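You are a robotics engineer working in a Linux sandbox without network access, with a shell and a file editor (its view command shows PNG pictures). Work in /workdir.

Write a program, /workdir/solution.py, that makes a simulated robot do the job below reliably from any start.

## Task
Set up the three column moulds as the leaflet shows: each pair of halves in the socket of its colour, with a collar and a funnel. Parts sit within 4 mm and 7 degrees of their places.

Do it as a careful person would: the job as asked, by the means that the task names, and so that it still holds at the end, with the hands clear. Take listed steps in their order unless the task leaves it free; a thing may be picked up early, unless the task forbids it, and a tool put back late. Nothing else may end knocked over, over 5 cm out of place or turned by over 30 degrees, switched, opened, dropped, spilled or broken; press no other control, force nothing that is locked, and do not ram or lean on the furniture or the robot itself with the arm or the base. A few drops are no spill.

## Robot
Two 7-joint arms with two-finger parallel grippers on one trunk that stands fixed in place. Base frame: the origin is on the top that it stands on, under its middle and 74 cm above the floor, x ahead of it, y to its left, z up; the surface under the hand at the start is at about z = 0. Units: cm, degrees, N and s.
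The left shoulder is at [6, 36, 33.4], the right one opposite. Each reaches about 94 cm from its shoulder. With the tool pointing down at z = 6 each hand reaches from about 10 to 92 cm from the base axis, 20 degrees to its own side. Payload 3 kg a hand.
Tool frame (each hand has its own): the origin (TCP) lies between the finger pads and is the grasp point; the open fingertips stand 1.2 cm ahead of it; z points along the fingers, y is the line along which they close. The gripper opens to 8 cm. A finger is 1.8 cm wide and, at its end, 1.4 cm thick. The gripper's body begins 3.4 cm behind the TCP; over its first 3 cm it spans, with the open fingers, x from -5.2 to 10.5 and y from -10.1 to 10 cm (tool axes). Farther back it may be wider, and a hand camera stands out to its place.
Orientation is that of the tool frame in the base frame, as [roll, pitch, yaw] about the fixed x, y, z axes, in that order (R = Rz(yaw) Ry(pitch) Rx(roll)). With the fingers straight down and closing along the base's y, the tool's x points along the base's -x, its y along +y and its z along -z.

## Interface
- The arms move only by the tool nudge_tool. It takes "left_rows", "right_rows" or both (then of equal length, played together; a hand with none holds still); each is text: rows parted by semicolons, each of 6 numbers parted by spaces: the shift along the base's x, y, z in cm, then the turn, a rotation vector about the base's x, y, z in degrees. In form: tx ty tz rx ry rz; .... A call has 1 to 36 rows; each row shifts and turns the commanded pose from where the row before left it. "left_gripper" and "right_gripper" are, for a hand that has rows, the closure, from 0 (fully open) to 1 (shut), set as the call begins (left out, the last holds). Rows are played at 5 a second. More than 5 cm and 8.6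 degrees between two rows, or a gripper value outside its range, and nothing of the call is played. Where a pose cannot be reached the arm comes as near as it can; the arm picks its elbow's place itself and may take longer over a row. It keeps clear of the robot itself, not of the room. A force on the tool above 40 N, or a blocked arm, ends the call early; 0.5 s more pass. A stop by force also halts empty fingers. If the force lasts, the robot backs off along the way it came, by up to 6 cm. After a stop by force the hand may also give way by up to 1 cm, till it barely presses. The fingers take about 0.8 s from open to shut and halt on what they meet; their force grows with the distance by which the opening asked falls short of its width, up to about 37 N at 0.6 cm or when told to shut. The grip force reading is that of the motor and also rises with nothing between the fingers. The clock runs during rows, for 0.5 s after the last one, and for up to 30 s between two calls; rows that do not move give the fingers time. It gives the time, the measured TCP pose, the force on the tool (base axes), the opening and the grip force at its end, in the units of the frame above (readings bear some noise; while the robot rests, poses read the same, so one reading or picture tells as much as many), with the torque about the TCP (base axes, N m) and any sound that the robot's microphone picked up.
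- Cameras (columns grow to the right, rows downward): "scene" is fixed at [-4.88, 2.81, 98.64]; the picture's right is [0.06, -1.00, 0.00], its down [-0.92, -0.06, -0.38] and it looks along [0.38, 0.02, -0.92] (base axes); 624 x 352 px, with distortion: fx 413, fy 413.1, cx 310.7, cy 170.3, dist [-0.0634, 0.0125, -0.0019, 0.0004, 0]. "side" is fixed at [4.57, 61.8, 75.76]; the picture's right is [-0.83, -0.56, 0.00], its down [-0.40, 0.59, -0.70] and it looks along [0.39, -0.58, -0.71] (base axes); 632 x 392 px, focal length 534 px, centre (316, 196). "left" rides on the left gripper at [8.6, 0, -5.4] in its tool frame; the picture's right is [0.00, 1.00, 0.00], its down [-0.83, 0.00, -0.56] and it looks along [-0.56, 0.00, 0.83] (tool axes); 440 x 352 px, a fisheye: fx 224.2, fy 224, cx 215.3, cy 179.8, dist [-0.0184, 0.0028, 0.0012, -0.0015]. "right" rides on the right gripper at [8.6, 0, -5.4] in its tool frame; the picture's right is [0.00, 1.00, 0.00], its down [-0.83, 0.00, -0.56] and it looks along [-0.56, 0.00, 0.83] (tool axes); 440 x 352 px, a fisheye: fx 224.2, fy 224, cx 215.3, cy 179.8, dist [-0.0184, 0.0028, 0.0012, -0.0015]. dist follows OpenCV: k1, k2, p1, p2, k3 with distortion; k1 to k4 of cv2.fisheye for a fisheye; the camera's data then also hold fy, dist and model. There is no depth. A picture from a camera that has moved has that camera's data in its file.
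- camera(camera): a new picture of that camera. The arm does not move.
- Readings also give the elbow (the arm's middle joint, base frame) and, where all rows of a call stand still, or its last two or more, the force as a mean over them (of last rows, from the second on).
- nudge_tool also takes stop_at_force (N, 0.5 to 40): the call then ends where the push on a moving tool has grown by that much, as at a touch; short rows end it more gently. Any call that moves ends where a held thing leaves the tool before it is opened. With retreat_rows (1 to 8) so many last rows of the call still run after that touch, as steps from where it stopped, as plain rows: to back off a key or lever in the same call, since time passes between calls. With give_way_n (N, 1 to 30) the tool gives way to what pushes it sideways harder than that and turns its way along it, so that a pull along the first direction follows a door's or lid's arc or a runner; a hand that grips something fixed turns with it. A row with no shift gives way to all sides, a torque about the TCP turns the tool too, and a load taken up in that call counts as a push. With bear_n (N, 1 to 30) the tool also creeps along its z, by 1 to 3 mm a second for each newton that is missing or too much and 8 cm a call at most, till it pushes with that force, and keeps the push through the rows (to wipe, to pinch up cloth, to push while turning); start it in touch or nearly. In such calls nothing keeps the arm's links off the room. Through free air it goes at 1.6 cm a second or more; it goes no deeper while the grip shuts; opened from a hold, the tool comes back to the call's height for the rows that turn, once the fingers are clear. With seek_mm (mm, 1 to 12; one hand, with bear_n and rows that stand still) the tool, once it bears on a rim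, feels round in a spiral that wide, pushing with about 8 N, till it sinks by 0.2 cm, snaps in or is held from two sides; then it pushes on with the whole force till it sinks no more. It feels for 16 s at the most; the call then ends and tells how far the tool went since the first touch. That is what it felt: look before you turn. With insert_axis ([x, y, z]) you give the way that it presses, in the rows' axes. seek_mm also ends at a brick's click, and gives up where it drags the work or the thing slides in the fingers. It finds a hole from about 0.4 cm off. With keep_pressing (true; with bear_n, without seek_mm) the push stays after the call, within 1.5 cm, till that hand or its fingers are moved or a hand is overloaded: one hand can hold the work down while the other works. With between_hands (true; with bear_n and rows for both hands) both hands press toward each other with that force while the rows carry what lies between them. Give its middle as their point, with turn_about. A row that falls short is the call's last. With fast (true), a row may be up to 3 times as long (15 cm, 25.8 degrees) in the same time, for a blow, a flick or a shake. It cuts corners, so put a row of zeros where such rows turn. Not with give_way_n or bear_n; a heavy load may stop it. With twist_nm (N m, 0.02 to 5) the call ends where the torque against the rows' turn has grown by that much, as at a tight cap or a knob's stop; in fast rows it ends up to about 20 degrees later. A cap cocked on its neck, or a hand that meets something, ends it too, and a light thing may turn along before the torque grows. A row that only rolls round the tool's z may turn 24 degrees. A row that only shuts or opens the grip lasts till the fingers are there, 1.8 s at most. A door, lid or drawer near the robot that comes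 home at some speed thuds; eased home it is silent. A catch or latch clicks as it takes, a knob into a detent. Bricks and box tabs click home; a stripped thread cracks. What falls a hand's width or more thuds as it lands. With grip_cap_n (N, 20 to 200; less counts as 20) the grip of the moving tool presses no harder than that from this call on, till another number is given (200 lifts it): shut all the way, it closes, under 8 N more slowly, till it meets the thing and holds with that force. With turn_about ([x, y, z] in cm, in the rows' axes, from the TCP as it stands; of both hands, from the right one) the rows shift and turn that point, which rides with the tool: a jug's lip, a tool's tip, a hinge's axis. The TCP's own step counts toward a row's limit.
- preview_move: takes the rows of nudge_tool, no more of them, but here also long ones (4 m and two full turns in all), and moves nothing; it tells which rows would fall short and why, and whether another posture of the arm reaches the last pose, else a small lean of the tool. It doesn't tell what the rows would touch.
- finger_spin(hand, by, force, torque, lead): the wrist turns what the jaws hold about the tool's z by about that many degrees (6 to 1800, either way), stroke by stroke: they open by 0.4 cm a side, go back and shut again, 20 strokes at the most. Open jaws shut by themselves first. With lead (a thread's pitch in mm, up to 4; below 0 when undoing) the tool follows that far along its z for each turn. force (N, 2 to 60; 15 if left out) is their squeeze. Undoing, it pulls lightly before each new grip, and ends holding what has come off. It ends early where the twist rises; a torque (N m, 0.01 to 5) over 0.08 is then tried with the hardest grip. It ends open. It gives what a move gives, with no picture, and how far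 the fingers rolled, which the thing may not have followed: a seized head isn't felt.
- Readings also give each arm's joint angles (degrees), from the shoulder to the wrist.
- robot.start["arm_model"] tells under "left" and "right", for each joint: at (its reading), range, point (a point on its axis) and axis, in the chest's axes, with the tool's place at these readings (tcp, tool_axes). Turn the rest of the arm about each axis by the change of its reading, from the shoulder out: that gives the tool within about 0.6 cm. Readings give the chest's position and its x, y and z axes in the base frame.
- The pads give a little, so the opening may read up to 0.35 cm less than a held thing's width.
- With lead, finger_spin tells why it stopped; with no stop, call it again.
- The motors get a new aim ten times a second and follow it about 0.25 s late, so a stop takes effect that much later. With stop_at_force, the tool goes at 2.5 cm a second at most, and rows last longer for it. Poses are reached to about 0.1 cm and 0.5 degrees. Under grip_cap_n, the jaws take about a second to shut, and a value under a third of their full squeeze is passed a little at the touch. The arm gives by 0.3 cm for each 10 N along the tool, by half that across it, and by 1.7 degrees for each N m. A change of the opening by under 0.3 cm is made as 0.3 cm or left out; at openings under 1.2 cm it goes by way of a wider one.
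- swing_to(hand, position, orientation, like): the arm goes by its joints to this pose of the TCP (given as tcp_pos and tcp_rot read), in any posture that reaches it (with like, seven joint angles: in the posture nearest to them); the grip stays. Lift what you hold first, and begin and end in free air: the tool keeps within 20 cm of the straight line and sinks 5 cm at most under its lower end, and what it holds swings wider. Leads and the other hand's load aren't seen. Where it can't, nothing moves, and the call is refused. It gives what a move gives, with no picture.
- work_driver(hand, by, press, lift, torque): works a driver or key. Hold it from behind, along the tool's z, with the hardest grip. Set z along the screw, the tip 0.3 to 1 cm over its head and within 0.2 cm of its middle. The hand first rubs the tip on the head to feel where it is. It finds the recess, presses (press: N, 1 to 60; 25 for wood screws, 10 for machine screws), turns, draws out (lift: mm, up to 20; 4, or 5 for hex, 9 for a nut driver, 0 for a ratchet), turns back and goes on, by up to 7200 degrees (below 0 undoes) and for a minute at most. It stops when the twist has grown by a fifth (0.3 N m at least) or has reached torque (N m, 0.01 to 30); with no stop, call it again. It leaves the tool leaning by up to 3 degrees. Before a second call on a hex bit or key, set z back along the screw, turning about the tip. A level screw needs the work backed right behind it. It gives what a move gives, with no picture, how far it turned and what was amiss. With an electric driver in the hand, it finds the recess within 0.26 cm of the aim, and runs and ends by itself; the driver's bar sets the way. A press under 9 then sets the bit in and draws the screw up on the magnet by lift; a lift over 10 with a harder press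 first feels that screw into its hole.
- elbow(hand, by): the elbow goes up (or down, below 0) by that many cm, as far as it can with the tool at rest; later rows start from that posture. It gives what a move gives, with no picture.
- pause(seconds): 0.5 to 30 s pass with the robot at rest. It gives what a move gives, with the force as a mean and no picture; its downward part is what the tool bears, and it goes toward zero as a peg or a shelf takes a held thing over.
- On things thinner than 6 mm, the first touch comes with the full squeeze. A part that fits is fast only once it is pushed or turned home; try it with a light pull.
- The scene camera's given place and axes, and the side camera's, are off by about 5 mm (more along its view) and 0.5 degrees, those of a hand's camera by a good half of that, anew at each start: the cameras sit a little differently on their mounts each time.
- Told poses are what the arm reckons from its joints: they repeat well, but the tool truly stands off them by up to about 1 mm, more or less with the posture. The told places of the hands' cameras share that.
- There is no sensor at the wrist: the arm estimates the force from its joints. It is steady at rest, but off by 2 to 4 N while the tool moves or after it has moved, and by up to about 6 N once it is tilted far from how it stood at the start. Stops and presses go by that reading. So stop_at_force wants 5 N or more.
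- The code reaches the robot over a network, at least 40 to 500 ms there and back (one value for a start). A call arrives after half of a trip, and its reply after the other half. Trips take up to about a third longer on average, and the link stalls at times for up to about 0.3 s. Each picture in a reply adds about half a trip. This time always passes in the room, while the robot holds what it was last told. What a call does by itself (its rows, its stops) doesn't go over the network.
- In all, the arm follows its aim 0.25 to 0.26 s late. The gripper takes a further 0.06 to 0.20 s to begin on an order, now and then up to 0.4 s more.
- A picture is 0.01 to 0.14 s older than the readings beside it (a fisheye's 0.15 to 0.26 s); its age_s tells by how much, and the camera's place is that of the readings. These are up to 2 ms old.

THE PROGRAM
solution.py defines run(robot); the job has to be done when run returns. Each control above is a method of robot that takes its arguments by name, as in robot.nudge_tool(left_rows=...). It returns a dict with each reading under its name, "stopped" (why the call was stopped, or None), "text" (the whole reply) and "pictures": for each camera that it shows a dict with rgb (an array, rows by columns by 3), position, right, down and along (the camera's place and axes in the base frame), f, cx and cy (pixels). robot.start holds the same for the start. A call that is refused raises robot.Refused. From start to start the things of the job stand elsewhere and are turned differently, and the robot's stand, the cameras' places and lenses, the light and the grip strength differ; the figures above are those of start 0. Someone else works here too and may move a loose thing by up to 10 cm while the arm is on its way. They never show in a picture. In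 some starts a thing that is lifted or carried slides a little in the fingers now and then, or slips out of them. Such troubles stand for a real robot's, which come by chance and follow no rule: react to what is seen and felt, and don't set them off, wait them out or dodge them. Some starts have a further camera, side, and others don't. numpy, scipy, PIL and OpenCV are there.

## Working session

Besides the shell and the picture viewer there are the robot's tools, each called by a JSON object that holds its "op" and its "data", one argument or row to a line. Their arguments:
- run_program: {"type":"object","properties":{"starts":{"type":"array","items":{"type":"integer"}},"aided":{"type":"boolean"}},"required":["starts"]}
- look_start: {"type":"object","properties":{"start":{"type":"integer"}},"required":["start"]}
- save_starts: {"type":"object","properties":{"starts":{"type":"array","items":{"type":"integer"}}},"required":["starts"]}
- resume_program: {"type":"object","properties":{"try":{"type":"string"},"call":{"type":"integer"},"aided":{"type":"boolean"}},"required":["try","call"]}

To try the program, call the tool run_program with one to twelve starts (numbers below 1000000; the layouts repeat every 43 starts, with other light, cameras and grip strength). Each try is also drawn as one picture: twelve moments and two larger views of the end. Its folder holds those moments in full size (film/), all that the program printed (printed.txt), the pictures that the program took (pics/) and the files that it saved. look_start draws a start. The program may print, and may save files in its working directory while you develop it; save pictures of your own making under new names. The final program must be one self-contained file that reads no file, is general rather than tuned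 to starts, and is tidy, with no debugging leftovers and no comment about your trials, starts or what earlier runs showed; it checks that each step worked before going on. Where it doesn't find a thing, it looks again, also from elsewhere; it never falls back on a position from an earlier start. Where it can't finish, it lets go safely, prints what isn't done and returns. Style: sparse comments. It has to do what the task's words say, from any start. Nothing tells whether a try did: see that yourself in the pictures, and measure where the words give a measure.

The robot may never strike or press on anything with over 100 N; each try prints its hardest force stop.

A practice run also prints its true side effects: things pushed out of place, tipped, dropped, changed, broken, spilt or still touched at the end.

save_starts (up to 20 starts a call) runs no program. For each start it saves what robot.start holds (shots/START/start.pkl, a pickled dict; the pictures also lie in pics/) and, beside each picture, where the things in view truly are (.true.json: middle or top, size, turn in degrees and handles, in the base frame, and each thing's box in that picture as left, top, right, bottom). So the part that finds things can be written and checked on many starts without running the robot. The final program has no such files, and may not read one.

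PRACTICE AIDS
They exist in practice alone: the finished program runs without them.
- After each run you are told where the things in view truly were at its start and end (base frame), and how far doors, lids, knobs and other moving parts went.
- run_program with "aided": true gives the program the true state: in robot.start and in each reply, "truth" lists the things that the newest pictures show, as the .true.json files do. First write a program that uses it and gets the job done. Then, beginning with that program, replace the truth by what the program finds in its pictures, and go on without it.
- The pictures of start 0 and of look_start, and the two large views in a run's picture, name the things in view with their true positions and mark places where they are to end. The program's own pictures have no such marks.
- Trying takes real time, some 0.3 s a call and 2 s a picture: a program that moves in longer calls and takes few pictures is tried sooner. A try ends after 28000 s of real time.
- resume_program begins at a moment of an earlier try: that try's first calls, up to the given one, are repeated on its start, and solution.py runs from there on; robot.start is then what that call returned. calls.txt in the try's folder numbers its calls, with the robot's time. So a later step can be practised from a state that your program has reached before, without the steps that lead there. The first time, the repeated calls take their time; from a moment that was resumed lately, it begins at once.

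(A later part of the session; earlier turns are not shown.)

View /workdir/tmp/ov0.png

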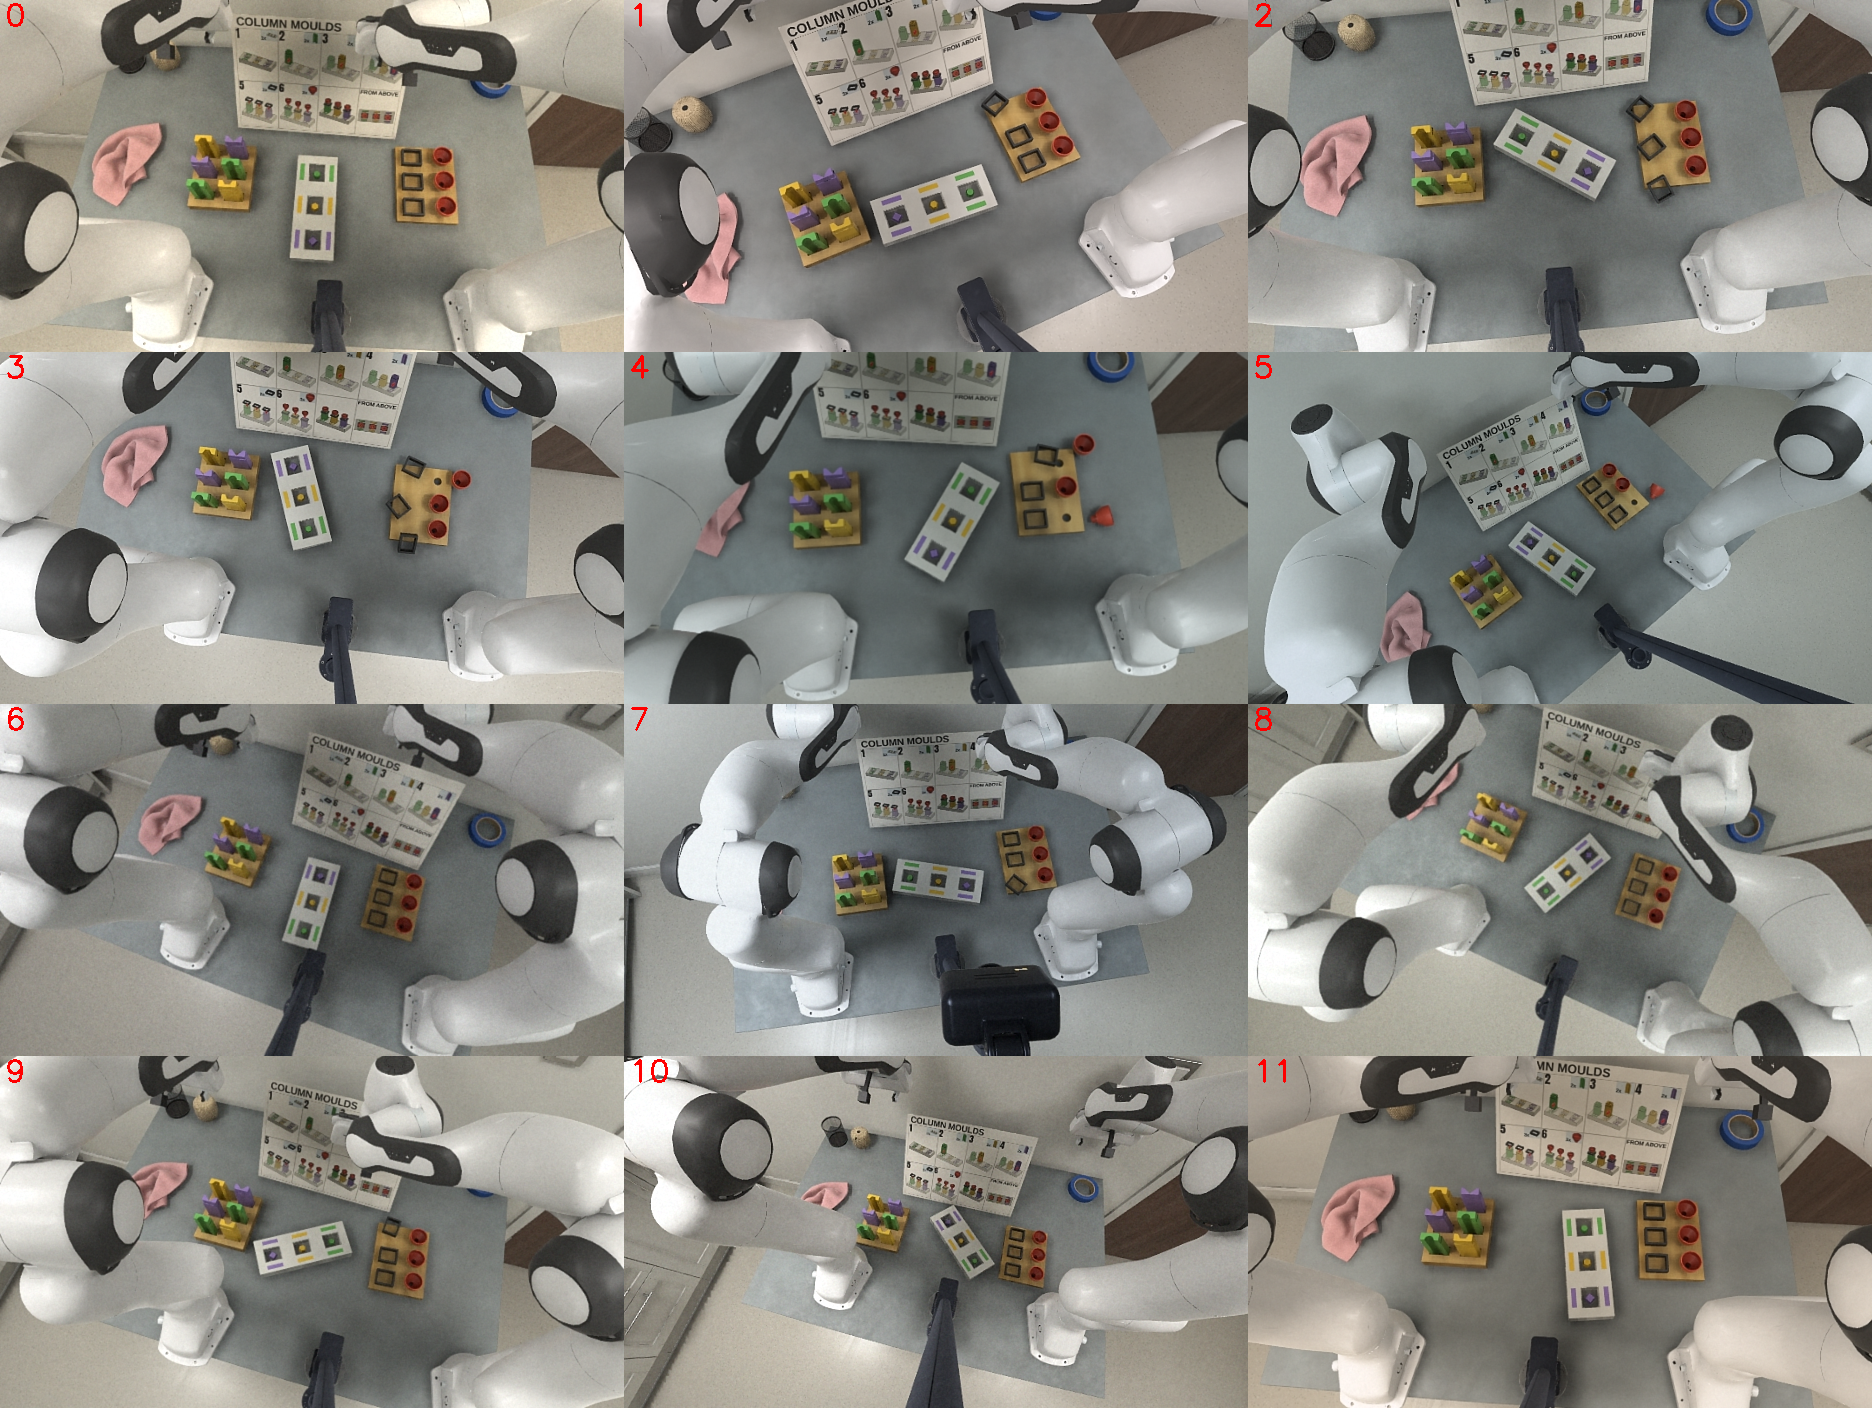

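View /workdir/tmp/ov1.png

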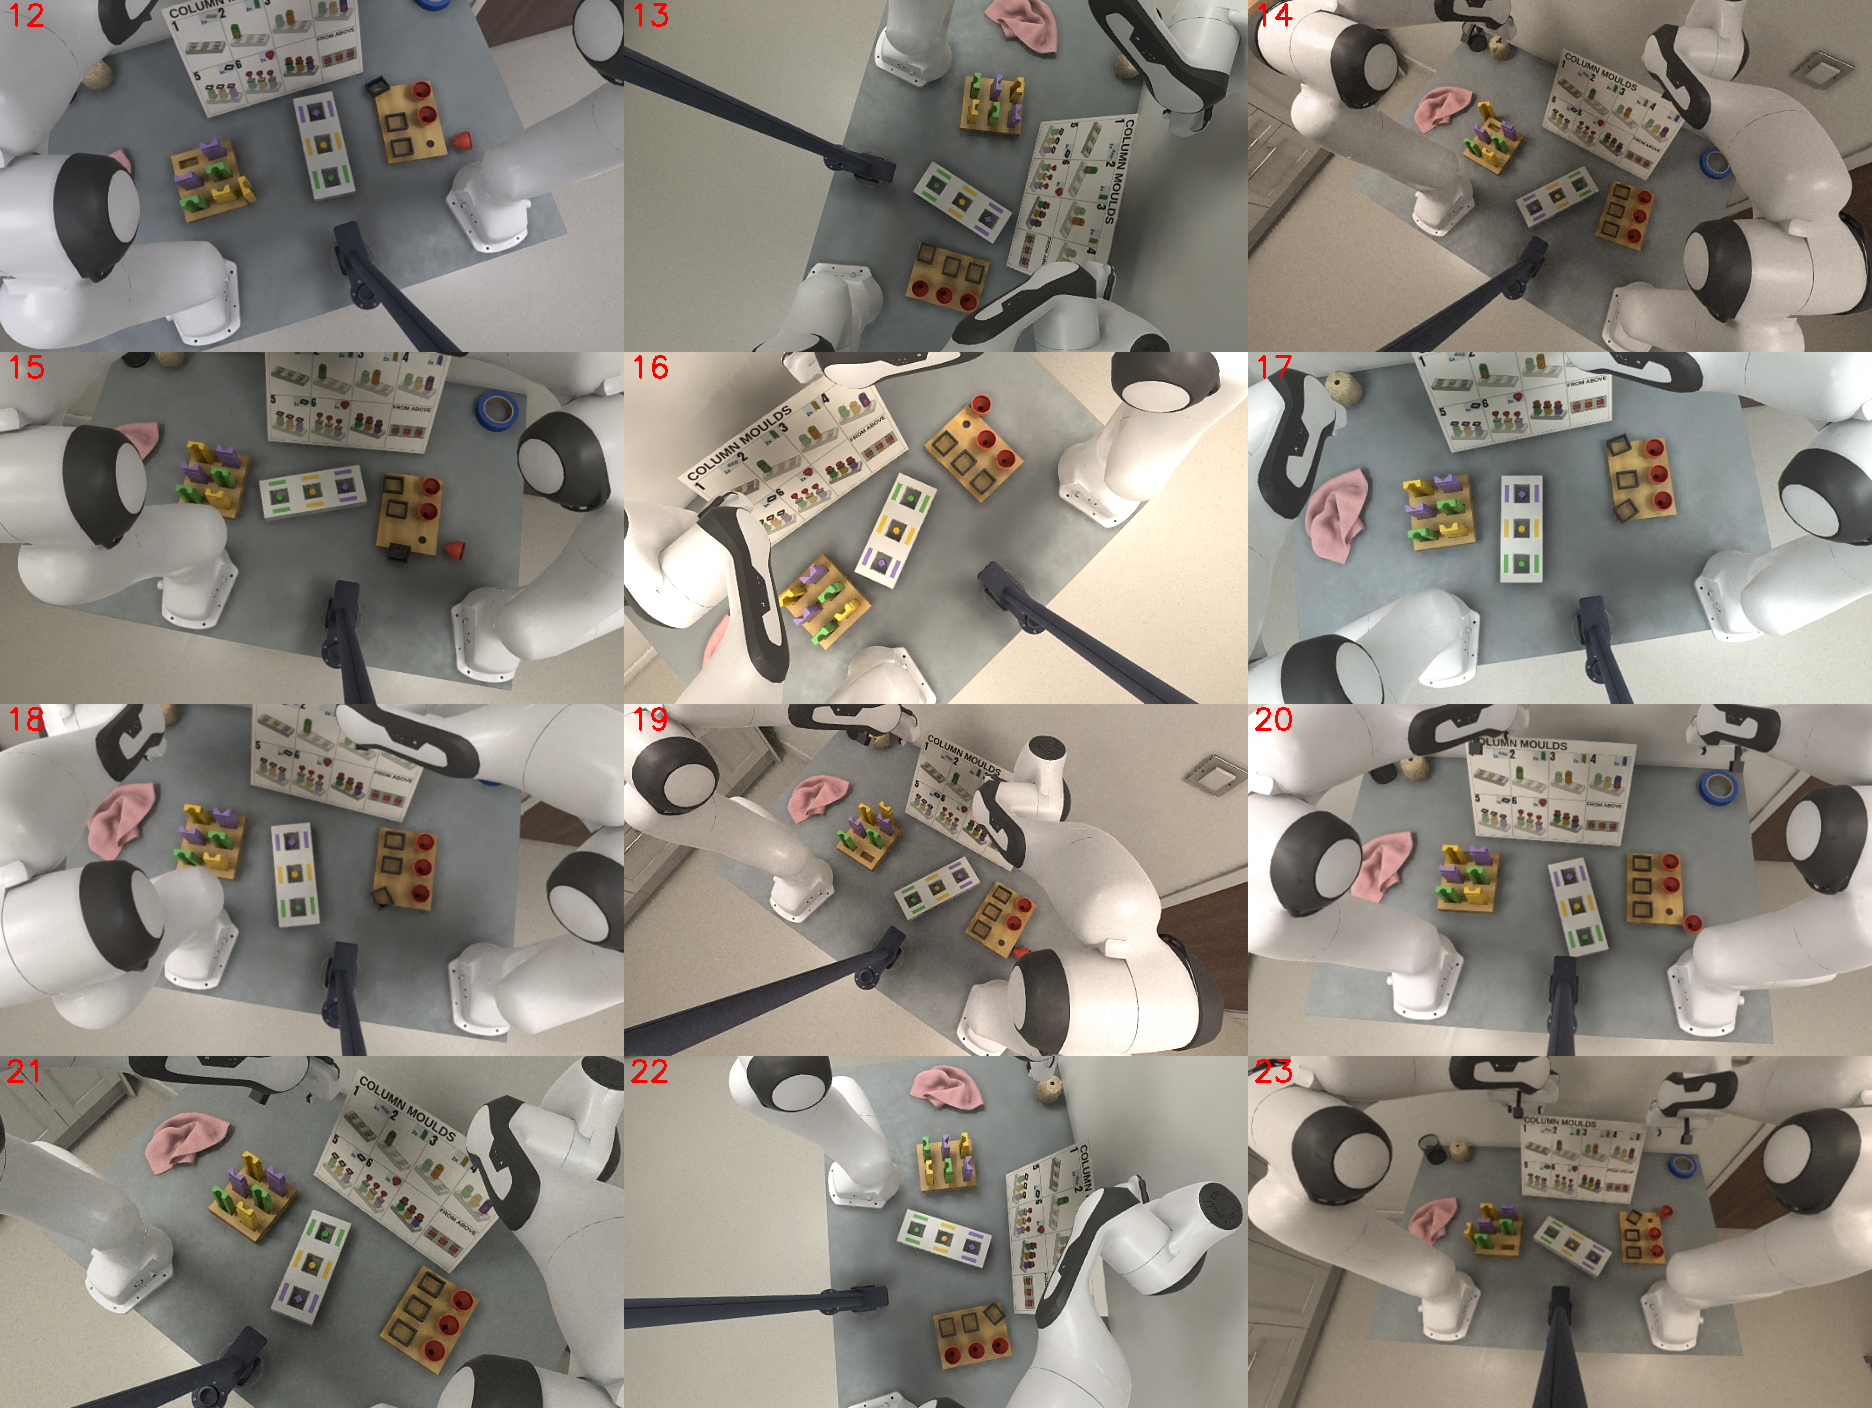

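View /workdir/tmp/ov2.png

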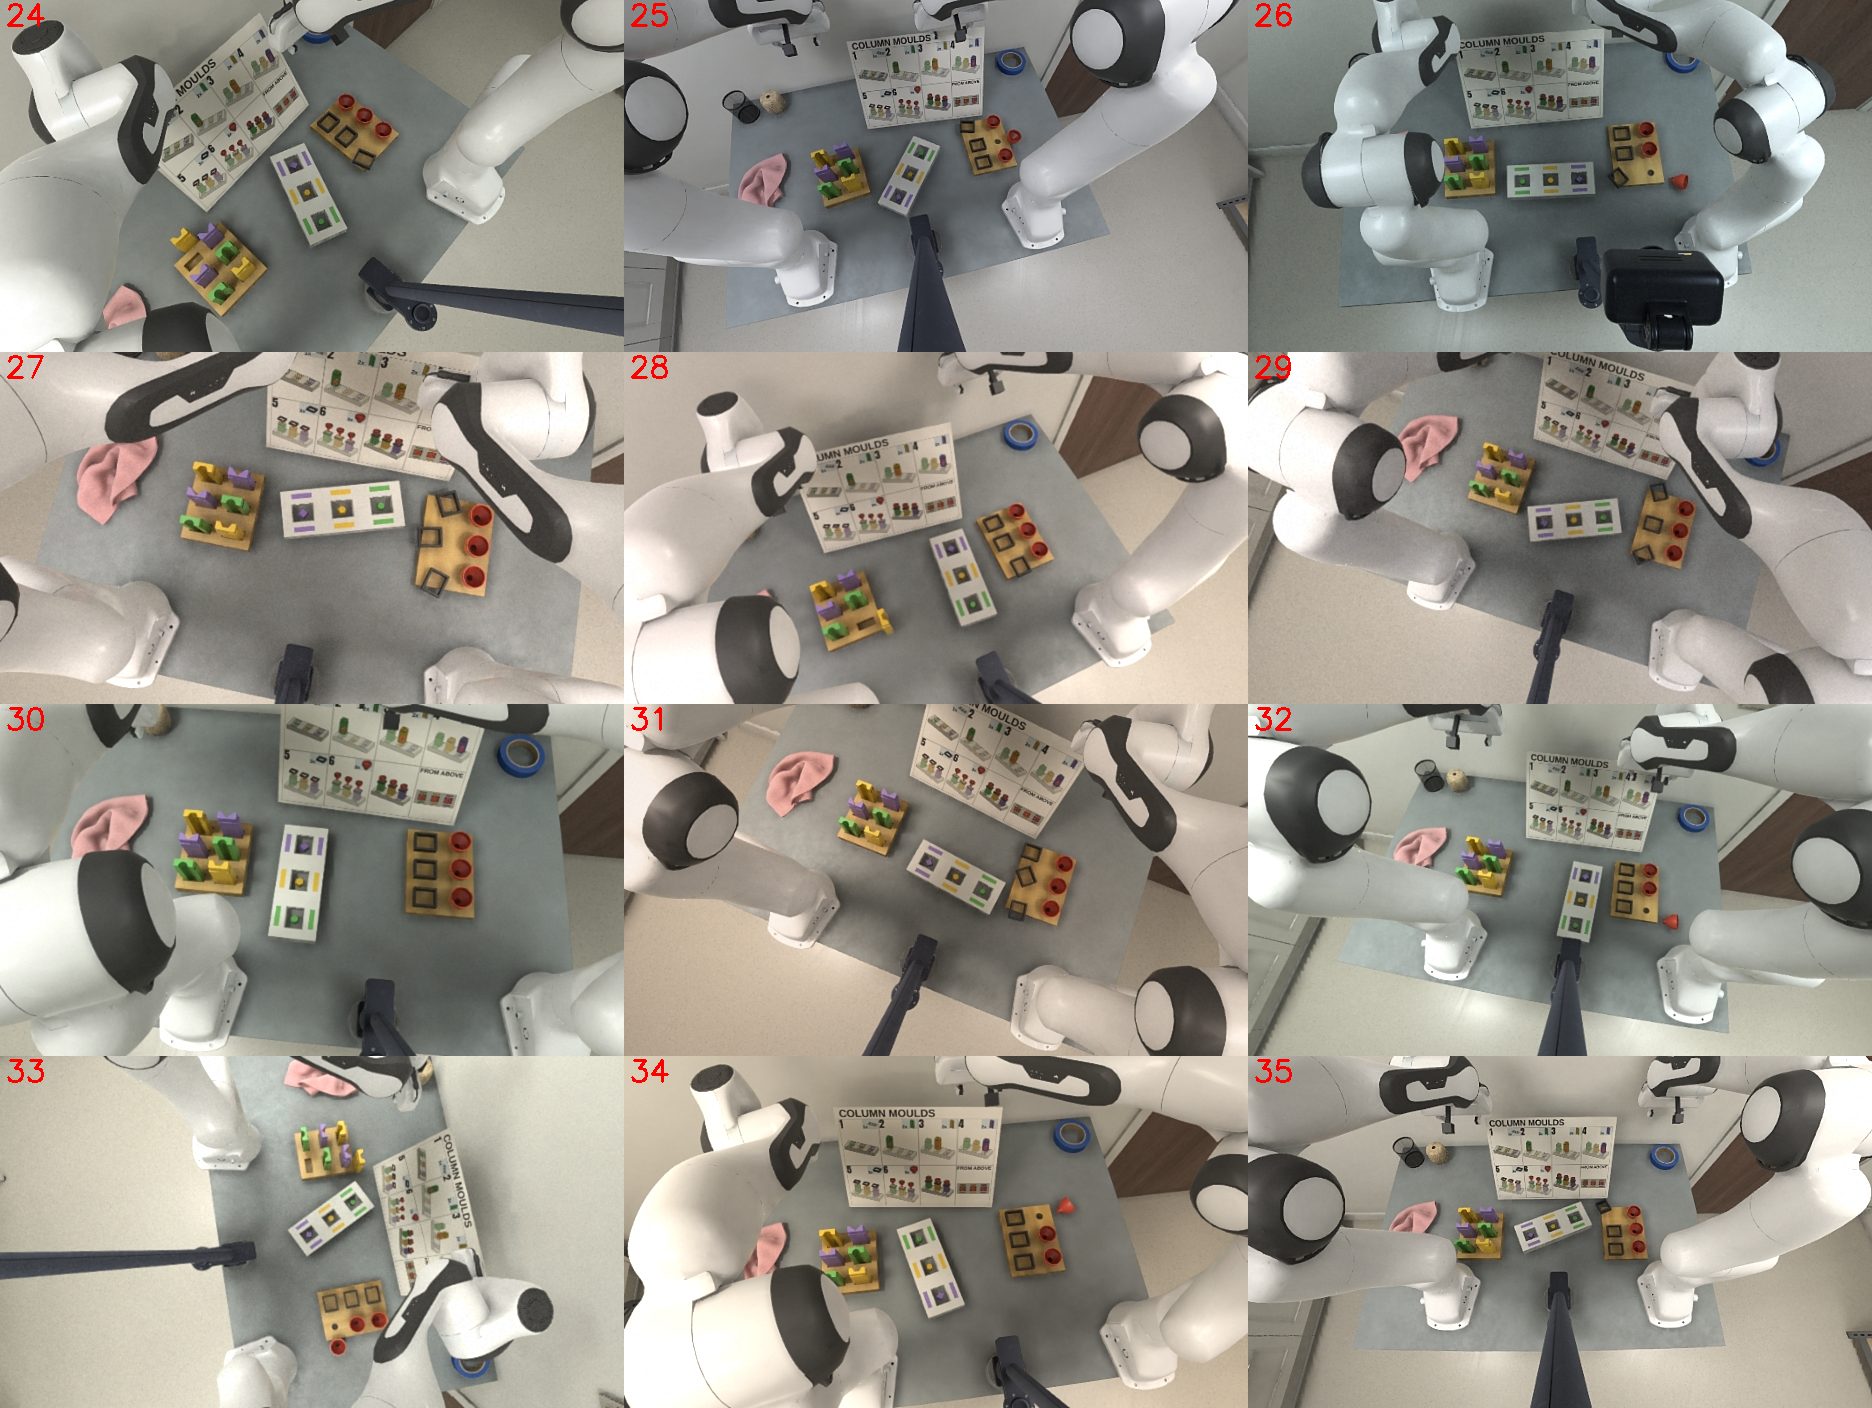

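View /workdir/tmp/ov3.png

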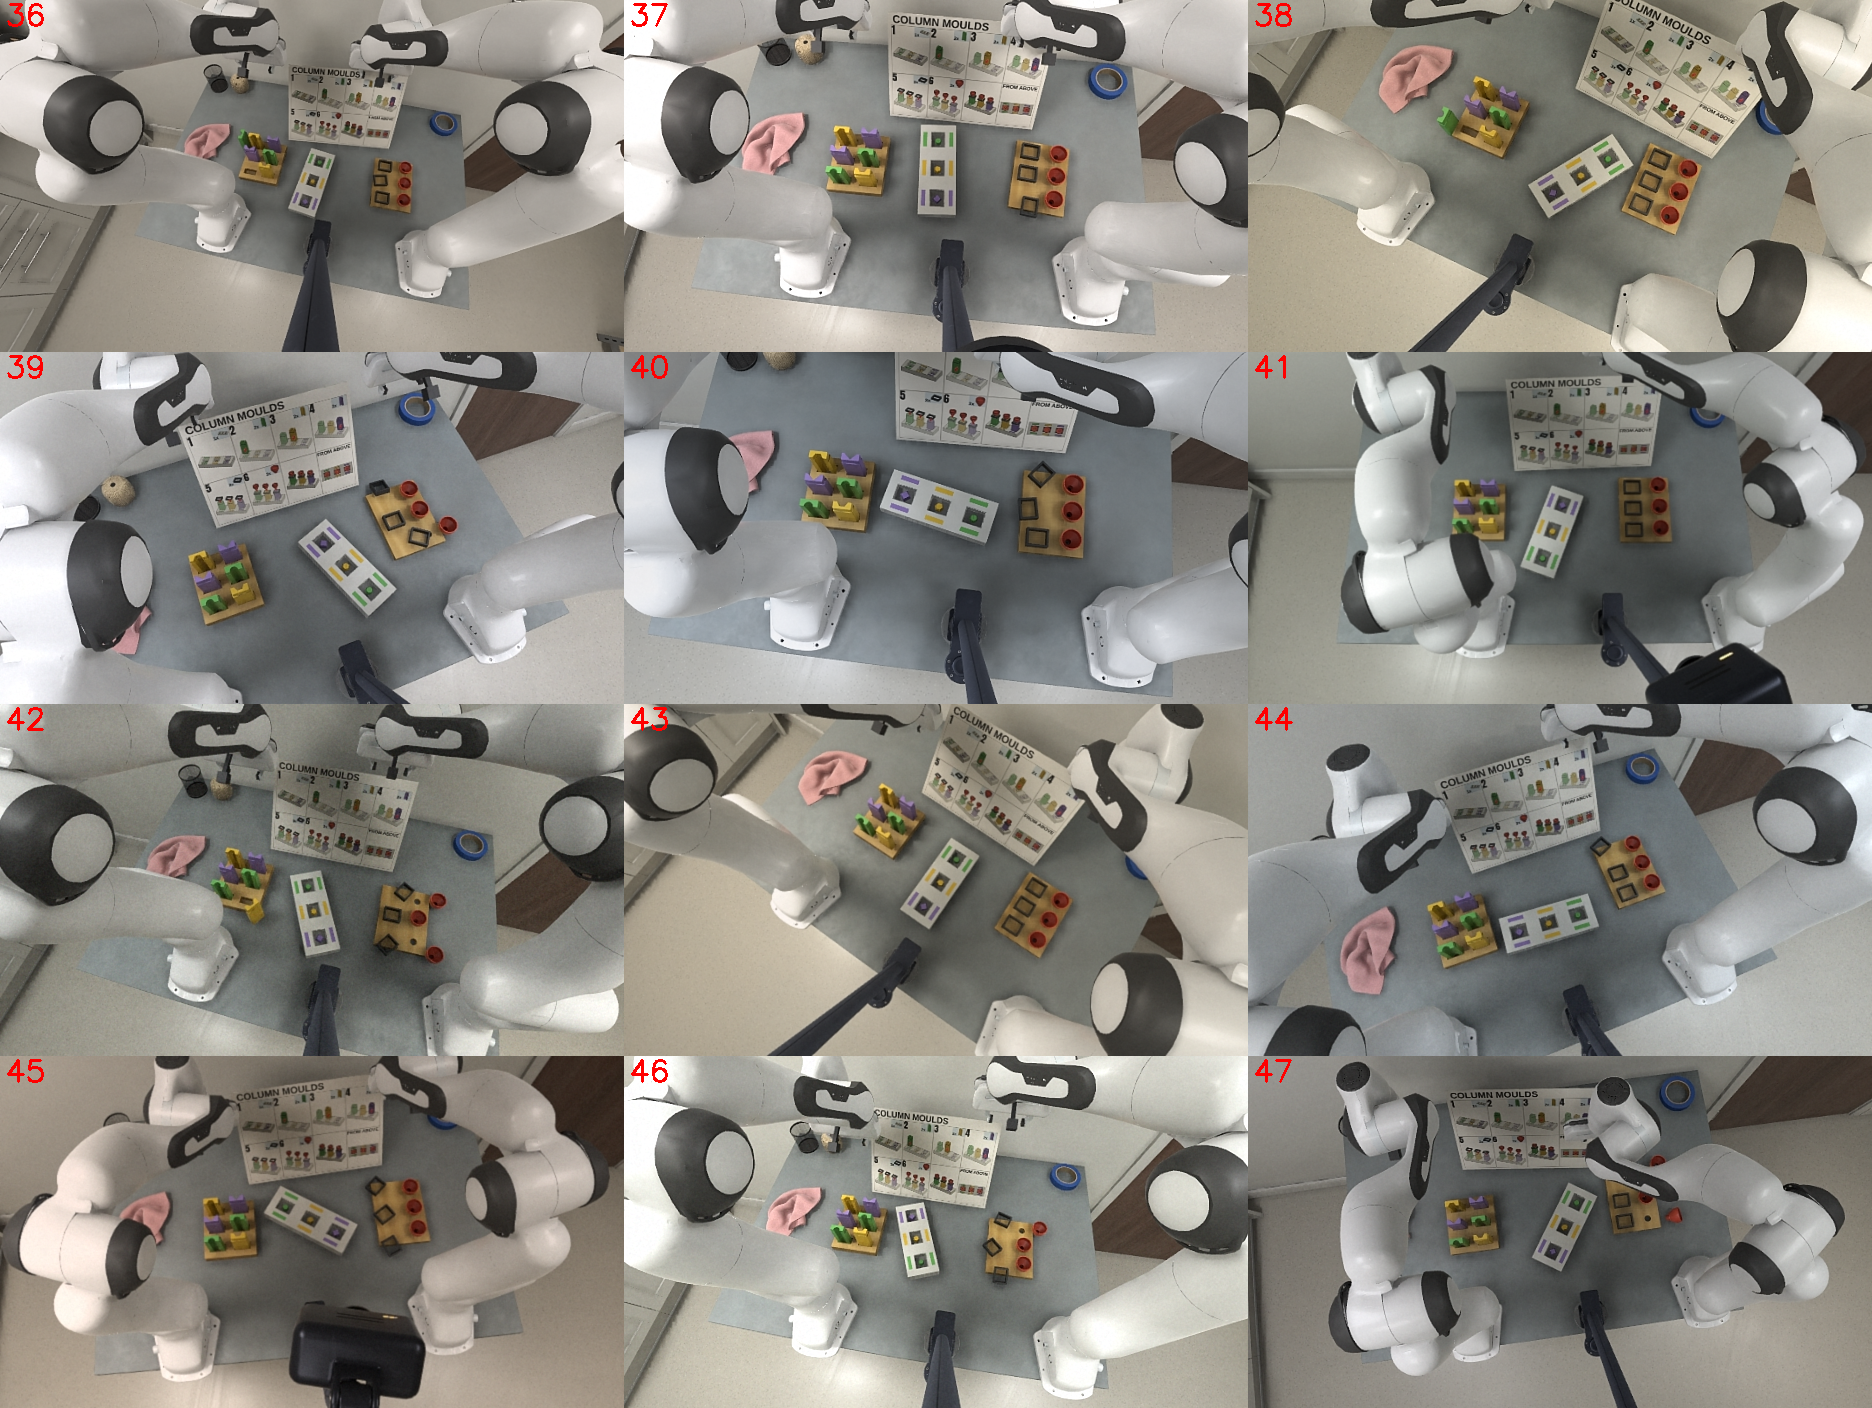

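```bash
cd /workdir; cat > dev/base.py <<'E'
import numpy as np, time, pickle, cv2
from scipy.spatial.transform import Rotation as Rot
def Rz(a): return Rot.from_euler('z',a,degrees=True).as_matrix()
def Ry(a): return Rot.from_euler('y',a,degrees=True).as_matrix()
def Rx(a): return Rot.from_euler('x',a,degrees=True).as_matrix()
DOWN=np.diag([-1.,1,-1])
class H:
    def __init__(s,robot):
        s.r=robot; s.last=robot.start; s.shots=[]
    def pose(s,h):
        return np.array(s.last[h+'_tcp_pos']),Rot.from_euler('xyz',s.last[h+'_tcp_rot'],degrees=True).as_matrix()
    def rows(s,h,p,R,step=3.0,ang=8.0):
        p0,R0=s.pose(h)
        d=np.array(p)-p0; rv=Rot.from_matrix(R@R0.T).as_rotvec(degrees=True) if R is not None else np.zeros(3)
        n=int(max(1,np.ceil(np.linalg.norm(d)/step),np.ceil(np.linalg.norm(rv)/ang)))
        return ';'.join([' '.join('%.4f'%v for v in np.r_[d,rv]/n)]*n)
    def go(s,h,p,R=None,step=3.0,g=None,**k):
        a={h+'_rows':s.rows(h,p,R,step)}
        if g is not None:a[h+'_gripper']=g
        t=time.time()
        s.last=s.r.nudge_tool(**a,**k)
        L=s.last
        print(h,'go',np.round(p,2),'->',L[h+'_tcp_pos'],L[h+'_tcp_rot'],'F',L[h+'_ft_force'],'gap',L[h+'_finger_gap'],L[h+'_grasp_force'],'q',L[h+'_joint angles'],L['stopped'],list(L['pictures']),'t',L['time_s'])
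        return L
    def shot(s,c):
        r=s.r.camera(camera=c)
        s.shots.append((c,dict(r['pictures'][c]),{k:v for k,v in s.last.items() if k!='pictures'},r.get('truth')))
        return r
    def save(s):
        pickle.dump(s.shots,open('shots.pkl','wb'))
E
cat > dev/e1.py <<'E'
def run(robot):
    h=H(robot)
    r=h.go('left',[40,29,30],DOWN)
    print(r['text']); print(r.keys())
    r=h.shot('left'); print(r['text'],r.keys())
    print(robot.preview_move(left_rows='-23 2 -19 0 0 0'))
    print(robot.preview_move(left_rows='-23 2 -19 0 0 180'))
    print(robot.preview_move(left_rows='-18 2 -19 0 0 0'))
    h.go('left',[30,27.5,20],DOWN); h.shot('left')
    h.go('left',[26.9,23.9,14],DOWN); h.shot('left')
    h.go('left',[32.5,23.9,14],DOWN); h.shot('left')
    h.go('left',[32.5,31.1,14],DOWN); h.shot('left')
    h.go('left',[32.5,27.5,14],Rz(-90)@DOWN); h.shot('left')
    h.go('left',[26,4,20],Rz(-90)@DOWN); h.shot('left')
    h.go('left',[26,4,8],Rz(-90)@DOWN); h.shot('left')
    h.go('left',[26,4,6],DOWN); h.shot('left')
    h.go('left',[26,4,12],Ry(34)@DOWN); h.shot('left')
    h.go('left',[26,4,25],DOWN)
    h.go('left',[40,35,30],DOWN)
    h.go('right',[38,-24,27],DOWN);h.shot('right')
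    h.go('right',[33.5,-23.5,12],DOWN);h.shot('right')
    h.go('right',[33.5,-19.9,7],DOWN);h.shot('right')
    h.go('right',[33.5,-27.3,7],DOWN);h.shot('right')
    h.go('right',[33.5,-25,7],Rz(90)@DOWN);h.shot('right')
    h.shot('scene')
    h.save()
E
cat dev/base.py dev/e1.py > solution.py
```

```text
(no output)
```

{"op": "run_program", "data": {
  "starts": [0],
  "aided": true
}}

```text
start 0: the program ran to its end; ended at 43 s after 36 calls; force stops 0; side effects: none; picture: runs/005_start0/film.png
truly, at the start (base frame, cm): column stand middle [25.8, 4.0, 1.7], turned 180.0 degrees; green column half middle [26.9, 31.1, 6.3], turned -90.0 degrees; green column half middle [32.5, 23.9, 6.3], turned -90.0 degrees; column collar middle [26.9, -19.9, 2.4], turned -90.0 degrees; pouring funnel middle [26.9, -27.3, 2.6], turned 90.0 degrees; yellow column half middle [26.9, 23.9, 6.3], turned 90.0 degrees; yellow column half middle [38.1, 31.1, 6.3], turned -90.0 degrees; column collar middle [33.5, -19.9, 2.4], turned -90.0 degrees; pouring funnel middle [33.5, -27.3, 2.6], turned 90.0 degrees; purple column half middle [32.5, 31.1, 6.3], turned 90.0 degrees; purple column half middle [38.1, 23.9, 6.3], turned 90.0 degrees; column collar middle [40.1, -19.9, 2.4], turned -90.0 degrees; pouring funnel middle [40.1, -27.3, 2.6], turned 90.0 degrees; column mould leaflet middle [56.4, 4.5, 13.3], turned -92.0 degrees; funnel holder middle [33.5, -23.5, 0.8], turned -90.0 degrees; shell holder middle [32.5, 27.5, 1.4], turned -90.0 degrees
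truly, at the end (base frame, cm): column stand middle [25.8, 4.0, 1.7], turned 180.0 degrees; green column half middle [26.9, 31.1, 6.3], turned -90.0 degrees; green column half middle [32.5, 23.9, 6.3], turned -90.0 degrees; column collar middle [26.9, -19.9, 2.4], turned -90.0 degrees; pouring funnel middle [26.9, -27.3, 2.6], turned 90.0 degrees; yellow column half middle [26.9, 23.9, 6.3], turned 90.0 degrees; yellow column half middle [38.1, 31.1, 6.3], turned -90.0 degrees; column collar middle [33.5, -19.9, 2.4], turned -90.0 degrees; pouring funnel middle [33.5, -27.3, 2.6], turned 90.0 degrees; purple column half middle [32.5, 31.1, 6.3], turned 90.0 degrees; purple column half middle [38.1, 23.9, 6.3], turned 90.0 degrees; column collar middle [40.1, -19.9, 2.4], turned -90.0 degrees; pouring funnel middle [40.1, -27.3, 2.6], turned 90.0 degrees; funnel holder middle [33.5, -23.5, 0.8], turned -90.0 degrees; shell holder middle [32.5, 27.5, 1.4], turned -90.0 degrees; pink face cloth middle [36.0, 54.4, 1.8], its own corners [[33.5, 56.0, 0.3], [23.4, 53.6, 0.5], [27.4, 51.9, 2.3], [43.0, 46.6, 0.3]], 36% lying open
3.9, 173.9, 62.5, 77.5, -24.0] None [] t 4.8
left go [26.9 23.9 14. ] -> [29.02, 26.1, 17.89] [179.8, -0.4, 180.0] F [0.6, -0.2, 1.5] gap 8.0 0.0 q [-34.0, -98.7, 77.6, 173.6, 78.3, 100.3, -27.7] None [] t 6.3
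left go [32.5 23.9 14. ] -> [29.28, 25.93, 17.56] [179.8, -0.5, 180.0] F [-0.1, -0.5, 2.4] gap 8.0 0.0 q [-34.3, -98.2, 78.6, 173.2, 79.2, 99.9, -27.6] None [] t 7.5
left go [32.5 31.1 14. ] -> [29.27, 25.93, 17.57] [179.9, -0.5, 180.0] F [0.1, -0.5, 2.3] gap 8.0 0.1 q [-34.3, -98.2, 78.6, 173.2, 79.3, 99.8, -27.6] None [] t 8.7
left go [32.5 27.5 14. ] -> [32.54, 27.51, 13.98] [-180.0, 0.3, 89.7] F [1.4, -1.5, 0.5] gap 8.0 0.1 q [-41.7, -72.7, 82.6, 170.6, 80.1, 74.3, -122.4] None [] t 12.3
left go [26  4 20] -> [25.93, 3.91, 20.01] [179.9, -0.2, 90.1] F [0.1, 0.7, 1.0] gap 8.0 0.0 q [-19.6, -75.9, 77.8, 151.9, 72.5, 83.2, -81.8] None [] t 15.2
left go [26  4  8] -> [25.99, 4.12, 7.95] [180.0, -0.1, 90.2] F [-0.5, -0.2, 0.5] gap 8.0 0.1 q [-29.5, -51.3, 102.4, 152.6, 79.5, 50.7, -83.8] None [] t 17.9
left go [26  4  6] -> [26.04, 3.98, 6.06] [-179.9, 0.2, -180.0] F [1.4, 0.7, 2.1] gap 8.0 0.0 q [-34.5, -47.6, 108.3, 151.6, 80.6, 45.1, 5.0] None [] t 21.3
left go [26  4 12] -> [25.95, 3.98, 12.01] [-179.9, -33.8, 179.8] F [1.5, -0.7, 0.8] gap 8.0 0.1 q [-54.0, -35.5, 102.8, 140.9, 58.0, 78.1, 5.0] None [] t 23.3
left go [26  4 25] -> [26.01, 3.97, 25.03] [-180.0, -0.1, 179.9] F [1.5, 0.9, -0.1] gap 8.0 0.1 q [-11.1, -56.9, 66.6, 151.2, 54.2, 71.5, 16.7] None [] t 25.4
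left go [40 35 30] -> [40.08, 35.09, 29.91] [-179.7, -0.3, -179.8] F [0.3, -1.4, 0.2] gap 8.0 0.0 q [-37.9, -43.9, 37.6, 155.9, 28.2, 64.8, -21.8] None [] t 28.5
right go [ 38 -24  27] -> [38.0, -24.01, 27.0] [179.9, 0.1, -180.0] F [-1.7, -0.1, -0.2] gap 8.0 0.2 q [19.8, -32.8, 0.7, 160.2, 0.6, 52.5, 20.1] None [] t 30.4
right go [ 33.5 -23.5  12. ] -> [33.44, -23.49, 11.98] [-180.0, 0.0, -180.0] F [-0.7, -2.3, 1.6] gap 8.0 0.1 q [21.5, -13.5, 3.8, 173.8, 2.6, 19.7, 22.7] None [] t 32.7
right go [ 33.5 -19.9   7. ] -> [33.53, -19.87, 7.08] [-179.9, 0.0, -180.0] F [-0.8, -2.5, -0.5] gap 8.0 0.0 q [22.6, 2.4, 7.1, 169.5, -2.6, 8.2, 32.2] None [] t 34.3
right go [ 33.5 -27.3   7. ] -> [33.49, -27.34, 7.0] [-179.9, -0.1, -179.9] F [-0.5, 0.4, 0.3] gap 8.0 0.0 q [118.1, 25.1, -79.2, 167.7, 74.2, 25.6, -32.8] None [] t 38.7
right go [ 33.5 -25.    7. ] -> [33.5, -24.91, 6.97] [-179.9, -0.2, -89.8] F [0.3, -1.7, 0.0] gap 8.0 0.1 q [111.3, 11.2, -73.5, 169.1, 54.3, 13.0, -105.7] None [] t 42.2
```

```bash
cd /workdir; ls runs/005_start0 runs/005_start0/*/ | head -70; head -60 runs/005_start0/printed.txt | cut -c1-1200; head -20 runs/005_start0/calls.txt | cut -c1-200
```

```text
runs/005_start0:
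calls.txt
film
film.png
pics
printed.txt
shots.pkl
solution.py

runs/005_start0/film/:
00_0s.png
01_6s.png
02_12s.png
03_12s.png
04_18s.png
05_23s.png
06_28s.png
07_34s.png
08_42s.png
09_42s.png
10_43s.png
11_43s.png

runs/005_start0/pics/:
000_left.json
000_left.png
000_right.json
000_right.png
000_scene.json
000_scene.png
000_side.json
000_side.png
002_left.json
002_left.png
007_left.json
007_left.png
010_left.json
010_left.png
012_left.json
012_left.png
014_left.json
014_left.png
017_left.json
017_left.png
019_left.json
019_left.png
022_left.json
022_left.png
024_left.json
024_left.png
027_left.json
027_left.png
032_right.json
032_right.png
034_right.json
034_right.png
037_right.json
037_right.png
039_right.json
039_right.png
042_right.json
042_right.png
043_scene.json
043_scene.png
left go [40 29 30] -> [40.02, 29.06, 29.99] [-180.0, 0.2, 180.0] F [1.5, 0.1, 1.1] gap 8.0 0.1 q [2.7, -34.8, 8.7, 156.5, 5.8, 57.9, 6.8] None [] t 1.4
time_s: 1.4
left_tcp_pos: [40.02, 29.06, 29.99]
left_tcp_rot: [-180.0, 0.2, 180.0]
left_ft_force: [1.5, 0.1, 1.1]
left_moment: [0.08, 0.05, -0.04]
left_finger_gap: 8.0
left_grasp_force: 0.1
left_joint angles: [2.7, -34.8, 8.7, 156.5, 5.8, 57.9, 6.8]
left_elbow: [-5.41, 35.3, 63.99]
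right_tcp_pos: [50.6, -12.61, 27.23]
right_tcp_rot: [-180.0, 0.0, -180.0]
right_ft_force: [-0.1, -0.1, -0.1]
right_moment: [0.0, 0.0, 0.0]
right_finger_gap: 8.0
right_grasp_force: 0.0
right_joint angles: [22.8, -3.4, 4.9, 131.9, 0.3, 51.5, 27.4]
right_elbow: [11.6, -32.91, 65.4]
left joints allow a turn about the tool's z of: [270.0, -150.0]
chest position: [-0.0, 0.02, 33.4]
chest axes: [[1.0, 0.0, 0.0], [0.0, 1.0, 0.0], [0.0, 0.0, 1.0]]
dict_keys(['stopped', 'text', 'time_s', 'left_tcp_pos', 'left_tcp_rot', 'left_ft_force', 'left_moment', 'left_finger_gap', 'left_grasp_force', 'left_joint angles', 'left_elbow', 'right_tcp_pos', 'right_tcp_rot', 'right_ft_force', 'right_moment', 'right_finger_gap', 'right_grasp_force', 'right_joint angles', 'right_elbow', "left joints allow a turn about the tool's z of", 'chest position', 'chest axes', 'truth', 'pictures'])
taken dict_keys(['stopped', 'text', 'taken', 'truth', 'pictures'])
{'stopped': None, 'text': "left hand would fall short: row 1 (row 1: the arm would meet the robot's body; short by 16.5 cm and 0.0 degrees; no clear posture reaches the last pose from here)", 'left hand would fall short': "row 1 (row 1: the arm would meet the robot's body; short by 16.5 cm and 0.0 degrees; no clear posture reaches the last pose from here)", 'truth': [{'name': 'column stand', 'centre': [25.8, 4.0, 1.7], 'size': [26.0, 10.0, 3.4], 'yaw': 180.0, 'tilt': 0, 'foot_top_z': [0.0, 3.4]}, {'name': 'green column half', 'centre': [26.9, 31.1, 6.3], 'size': [4.4, 1.8, 11.0], 'yaw': -90.0, 'tilt': 0, 'foot_top_z': [0.8, 11.8]}, {'name': 'green column half', 'centre': [32.5, 23.9, 6.3], 'size': [4.4, 1.8, 11.0], 'yaw': -90.0, 'tilt': 0, 'foot_top_z': [0.8, 11.8]}, {'name': 'column collar', 'centre': [26.9, -19.9, 2.4], 'size': [5.1, 4.3, 1.6], 'yaw':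 -90.0, 'tilt': 0, 'foot_top_z': [1.6, 3.2]}, {'name': 'pouring funnel', 'centre': [26.9, -27.3, 2.6], 'size': [4.8, 4.6, 4.5], 'yaw': 90.0, 'tilt': 0, 'foot_top_z': [0.3, 4.8]}, {'name': 'yellow column half', 'centre': [26.9, 23.9, 6.3], 'size': [4.4, 1.8, 11.0], 'yaw': 90.0, 'tilt': 0, 'foot_top_z': [0.8, 11.8]}, {'name': 'yellow c
{'stopped': None, 'text': "left hand would fall short: row 1 (row 1: the arm would meet the robot's body; short by 16.3 cm and 98.0 degrees; no clear posture reaches the last pose from here)", 'left hand would fall short': "row 1 (row 1: the arm would meet the robot's body; short by 16.3 cm and 98.0 degrees; no clear posture reaches the last pose from here)", 'truth': [{'name': 'column stand', 'centre': [25.8, 4.0, 1.7], 'size': [26.0, 10.0, 3.4], 'yaw': 180.0, 'tilt': 0, 'foot_top_z': [0.0, 3.4]}, {'name': 'green column half', 'centre': [26.9, 31.1, 6.3], 'size': [4.4, 1.8, 11.0], 'yaw': -90.0, 'tilt': 0, 'foot_top_z': [0.8, 11.8]}, {'name': 'green column half', 'centre': [32.5, 23.9, 6.3], 'size': [4.4, 1.8, 11.0], 'yaw': -90.0, 'tilt': 0, 'foot_top_z': [0.8, 11.8]}, {'name': 'column collar', 'centre': [26.9, -19.9, 2.4], 'size': [5.1, 4.3, 1.6], 'yaw': -90.0, 'tilt': 0, 'foot_top_z': [1.6, 3.2]}, {'name': 'pouring funnel', 'centre': [26.9, -27.3, 2.6], 'size': [4.8, 4.6, 4.5], 'yaw': 90.0, 'tilt': 0, 'foot_top_z': [0.3, 4.8]}, {'name': 'yellow column half', 'centre': [26.9, 23.9, 6.3], 'size': [4.4, 1.8, 11.0], 'yaw': 90.0, 'tilt': 0, 'foot_top_z': [0.8, 11.8]}, {'name': 'yellow
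{'stopped': None, 'text': "left hand would fall short: row 1 (row 1: the arm would meet the robot's body; short by 12.2 cm and 0.0 degrees; no clear posture reaches the last pose from here; it does with the tool turned by [-11.0, 11.0, 0.0] degrees about the base axes)", 'left hand would fall short': "row 1 (row 1: the arm would meet the robot's body; short by 12.2 cm and 0.0 degrees; no clear posture reaches the last pose from here; it does with the tool turned by [-11.0, 11.0, 0.0] degrees about the base axes)", 'truth': [{'name': 'column stand', 'centre': [25.8, 4.0, 1.7], 'size': [26.0, 10.0, 3.4], 'yaw': 180.0, 'tilt': 0, 'foot_top_z': [0.0, 3.4]}, {'name': 'green column half', 'centre': [26.9, 31.1, 6.3], 'size': [4.4, 1.8, 11.0], 'yaw': -90.0, 'tilt': 0, 'foot_top_z': [0.8, 11.8]}, {'name': 'green column half', 'centre': [32.5, 23.9, 6.3], 'size': [4.4, 1.8, 11.0], 'yaw': -90.0, 'tilt': 0, 'foot_top_z': [0.8, 11.8]}, {'name': 'column collar', 'centre': [26.9, -19.9, 2.4], 'size': [5.1, 4.3, 1.6], 'yaw': -90.0, 'tilt': 0, 'foot_top_z': [1.6, 3.2]}, {'name': 'pouring funnel', 'centre': [26.9, -27.3, 2.6], 'size': [4.8, 4.6, 4.5], 'yaw': 90.0, 'tilt': 0, 'foot_top_z': [0.3, 4.8
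left go [30.  27.5 20. ] -> [30.05, 27.49, 19.97] [179.9, 0.1, 180.0] F [0.7, -0.8, -0.1] gap 8.0 0.0 q [-29.7, -74.9, 63.9, 173.9, 62.5, 77.5, -24.0] None [] t 4.8
left go [26.9 23.9 14. ] -> [29.02, 26.1, 17.89] [179.8, -0.4, 180.0] F [0.6, -0.2, 1.5] gap 8.0 0.0 q [-34.0, -98.7, 77.6, 173.6, 78.3, 100.3, -27.7] None [] t 6.3
left go [32.5 23.9 14. ] -> [29.28, 25.93, 17.56] [179.8, -0.5, 180.0] F [-0.1, -0.5, 2.4] gap 8.0 0.0 q [-34.3, -98.2, 78.6, 173.2, 79.2, 99.9, -27.6] None [] t 7.5
left go [32.5 31.1 14. ] -> [29.27, 25.93, 17.57] [179.9, -0.5, 180.0] F [0.1, -0.5, 2.3] gap 8.0 0.1 q [-34.3, -98.2, 78.6, 173.2, 79.3, 99.8, -27.6] None [] t 8.7
left go [32.5 27.5 14. ] -> [32.54, 27.51, 13.98] [-180.0, 0.3, 89.7] F [1.4, -1.5, 0.5] gap 8.0 0.1 q [-41.7, -72.7, 82.6, 170.6, 80.1, 74.3, -122.4] None [] t 12.3
left go [26  4 20] -> [25.93, 3.91, 20.01] [179.9, -0.2, 90.1] F [0.1, 0.7, 1.0] gap 8.0 0.0 q [-19.6, -75.9, 77.8, 151.9, 72.5, 83.2, -81.8] None [] t 15.2
left go [26  4  8] -> [25.99, 4.12, 7.95] [180.0, -0.1, 90.2] F [-0.5, -0.2, 0.5] gap 8.0 0.1 q [-29.5, -51.3, 102.4, 152.6, 79.5, 50.7, -83.8] None [] t 17.9
left go [26  4  6] -> [26.04, 3.98, 6.06] [-179.9, 0.2, -180.0] F [1.4, 0.7, 2.1] gap 8.0 0.0 q [-34.5, -47.6, 108.3, 151.6, 80.6, 45.1, 5.0] None [] t 21.3
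left go [26  4 12] -> [25.95, 3.98, 12.01] [-179.9, -33.8, 179.8] F [1.5, -0.7, 0.8] gap 8.0 0.1 q [-54.0, -35.5, 102.8, 140.9, 58.0, 78.1, 5.0] None [] t 23.3
left go [26  4 25] -> [26.01, 3.97, 25.03] [-180.0, -0.1, 179.9] F [1.5, 0.9, -0.1] gap 8.0 0.1 q [-11.1, -56.9, 66.6, 151.2, 54.2, 71.5, 16.7] None [] t 25.4
left go [40 35 30] -> [40.08, 35.09, 29.91] [-179.7, -0.3, -179.8] F [0.3, -1.4, 0.2] gap 8.0 0.0 q [-37.9, -43.9, 37.6, 155.9, 28.2, 64.8, -21.8] None [] t 28.5
right go [ 38 -24  27] -> [38.0, -24.01, 27.0] [179.9, 0.1, -180.0] F [-1.7, -0.1, -0.2] gap 8.0 0.2 q [19.8, -32.8, 0.7, 160.2, 0.6, 52.5, 20.1] None [] t 30.4
right go [ 33.5 -23.5  12. ] -> [33.44, -23.49, 11.98] [-180.0, 0.0, -180.0] F [-0.7, -2.3, 1.6] gap 8.0 0.1 q [21.5, -13.5, 3.8, 173.8, 2.6, 19.7, 22.7] None [] t 32.7
right go [ 33.5 -19.9   7. ] -> [33.53, -19.87, 7.08] [-179.9, 0.0, -180.0] F [-0.8, -2.5, -0.5] gap 8.0 0.0 q [22.6, 2.4, 7.1, 169.5, -2.6, 8.2, 32.2] None [] t 34.3
right go [ 33.5 -27.3   7. ] -> [33.49, -27.34, 7.0] [-179.9, -0.1, -179.9] F [-0.5, 0.4, 0.3] gap 8.0 0.0 q [118.1, 25.1, -79.2, 167.7, 74.2, 25.6, -32.8] None [] t 38.7
right go [ 33.5 -25.    7. ] -> [33.5, -24.91, 6.97] [-179.9, -0.2, -89.8] F [0.3, -1.7, 0.0] gap 8.0 0.1 q [111.3, 11.2, -73.5, 169.1, 54.3, 13.0, -105.7] None [] t 42.2
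1 1.4 s nudge_tool
2 1.7 s camera
3 2.0 s preview_move
4 2.2 s preview_move
5 2.4 s preview_move
6 4.8 s nudge_tool
7 5.0 s camera
8 6.3 s nudge_tool
9 6.5 s camera
10 7.5 s nudge_tool
11 7.7 s camera
12 8.7 s nudge_tool
13 9.0 s camera
14 12.3 s nudge_tool
15 12.6 s camera
16 15.2 s nudge_tool
17 15.4 s camera
18 17.9 s nudge_tool
19 18.1 s camera
20 21.3 s nudge_tool
```

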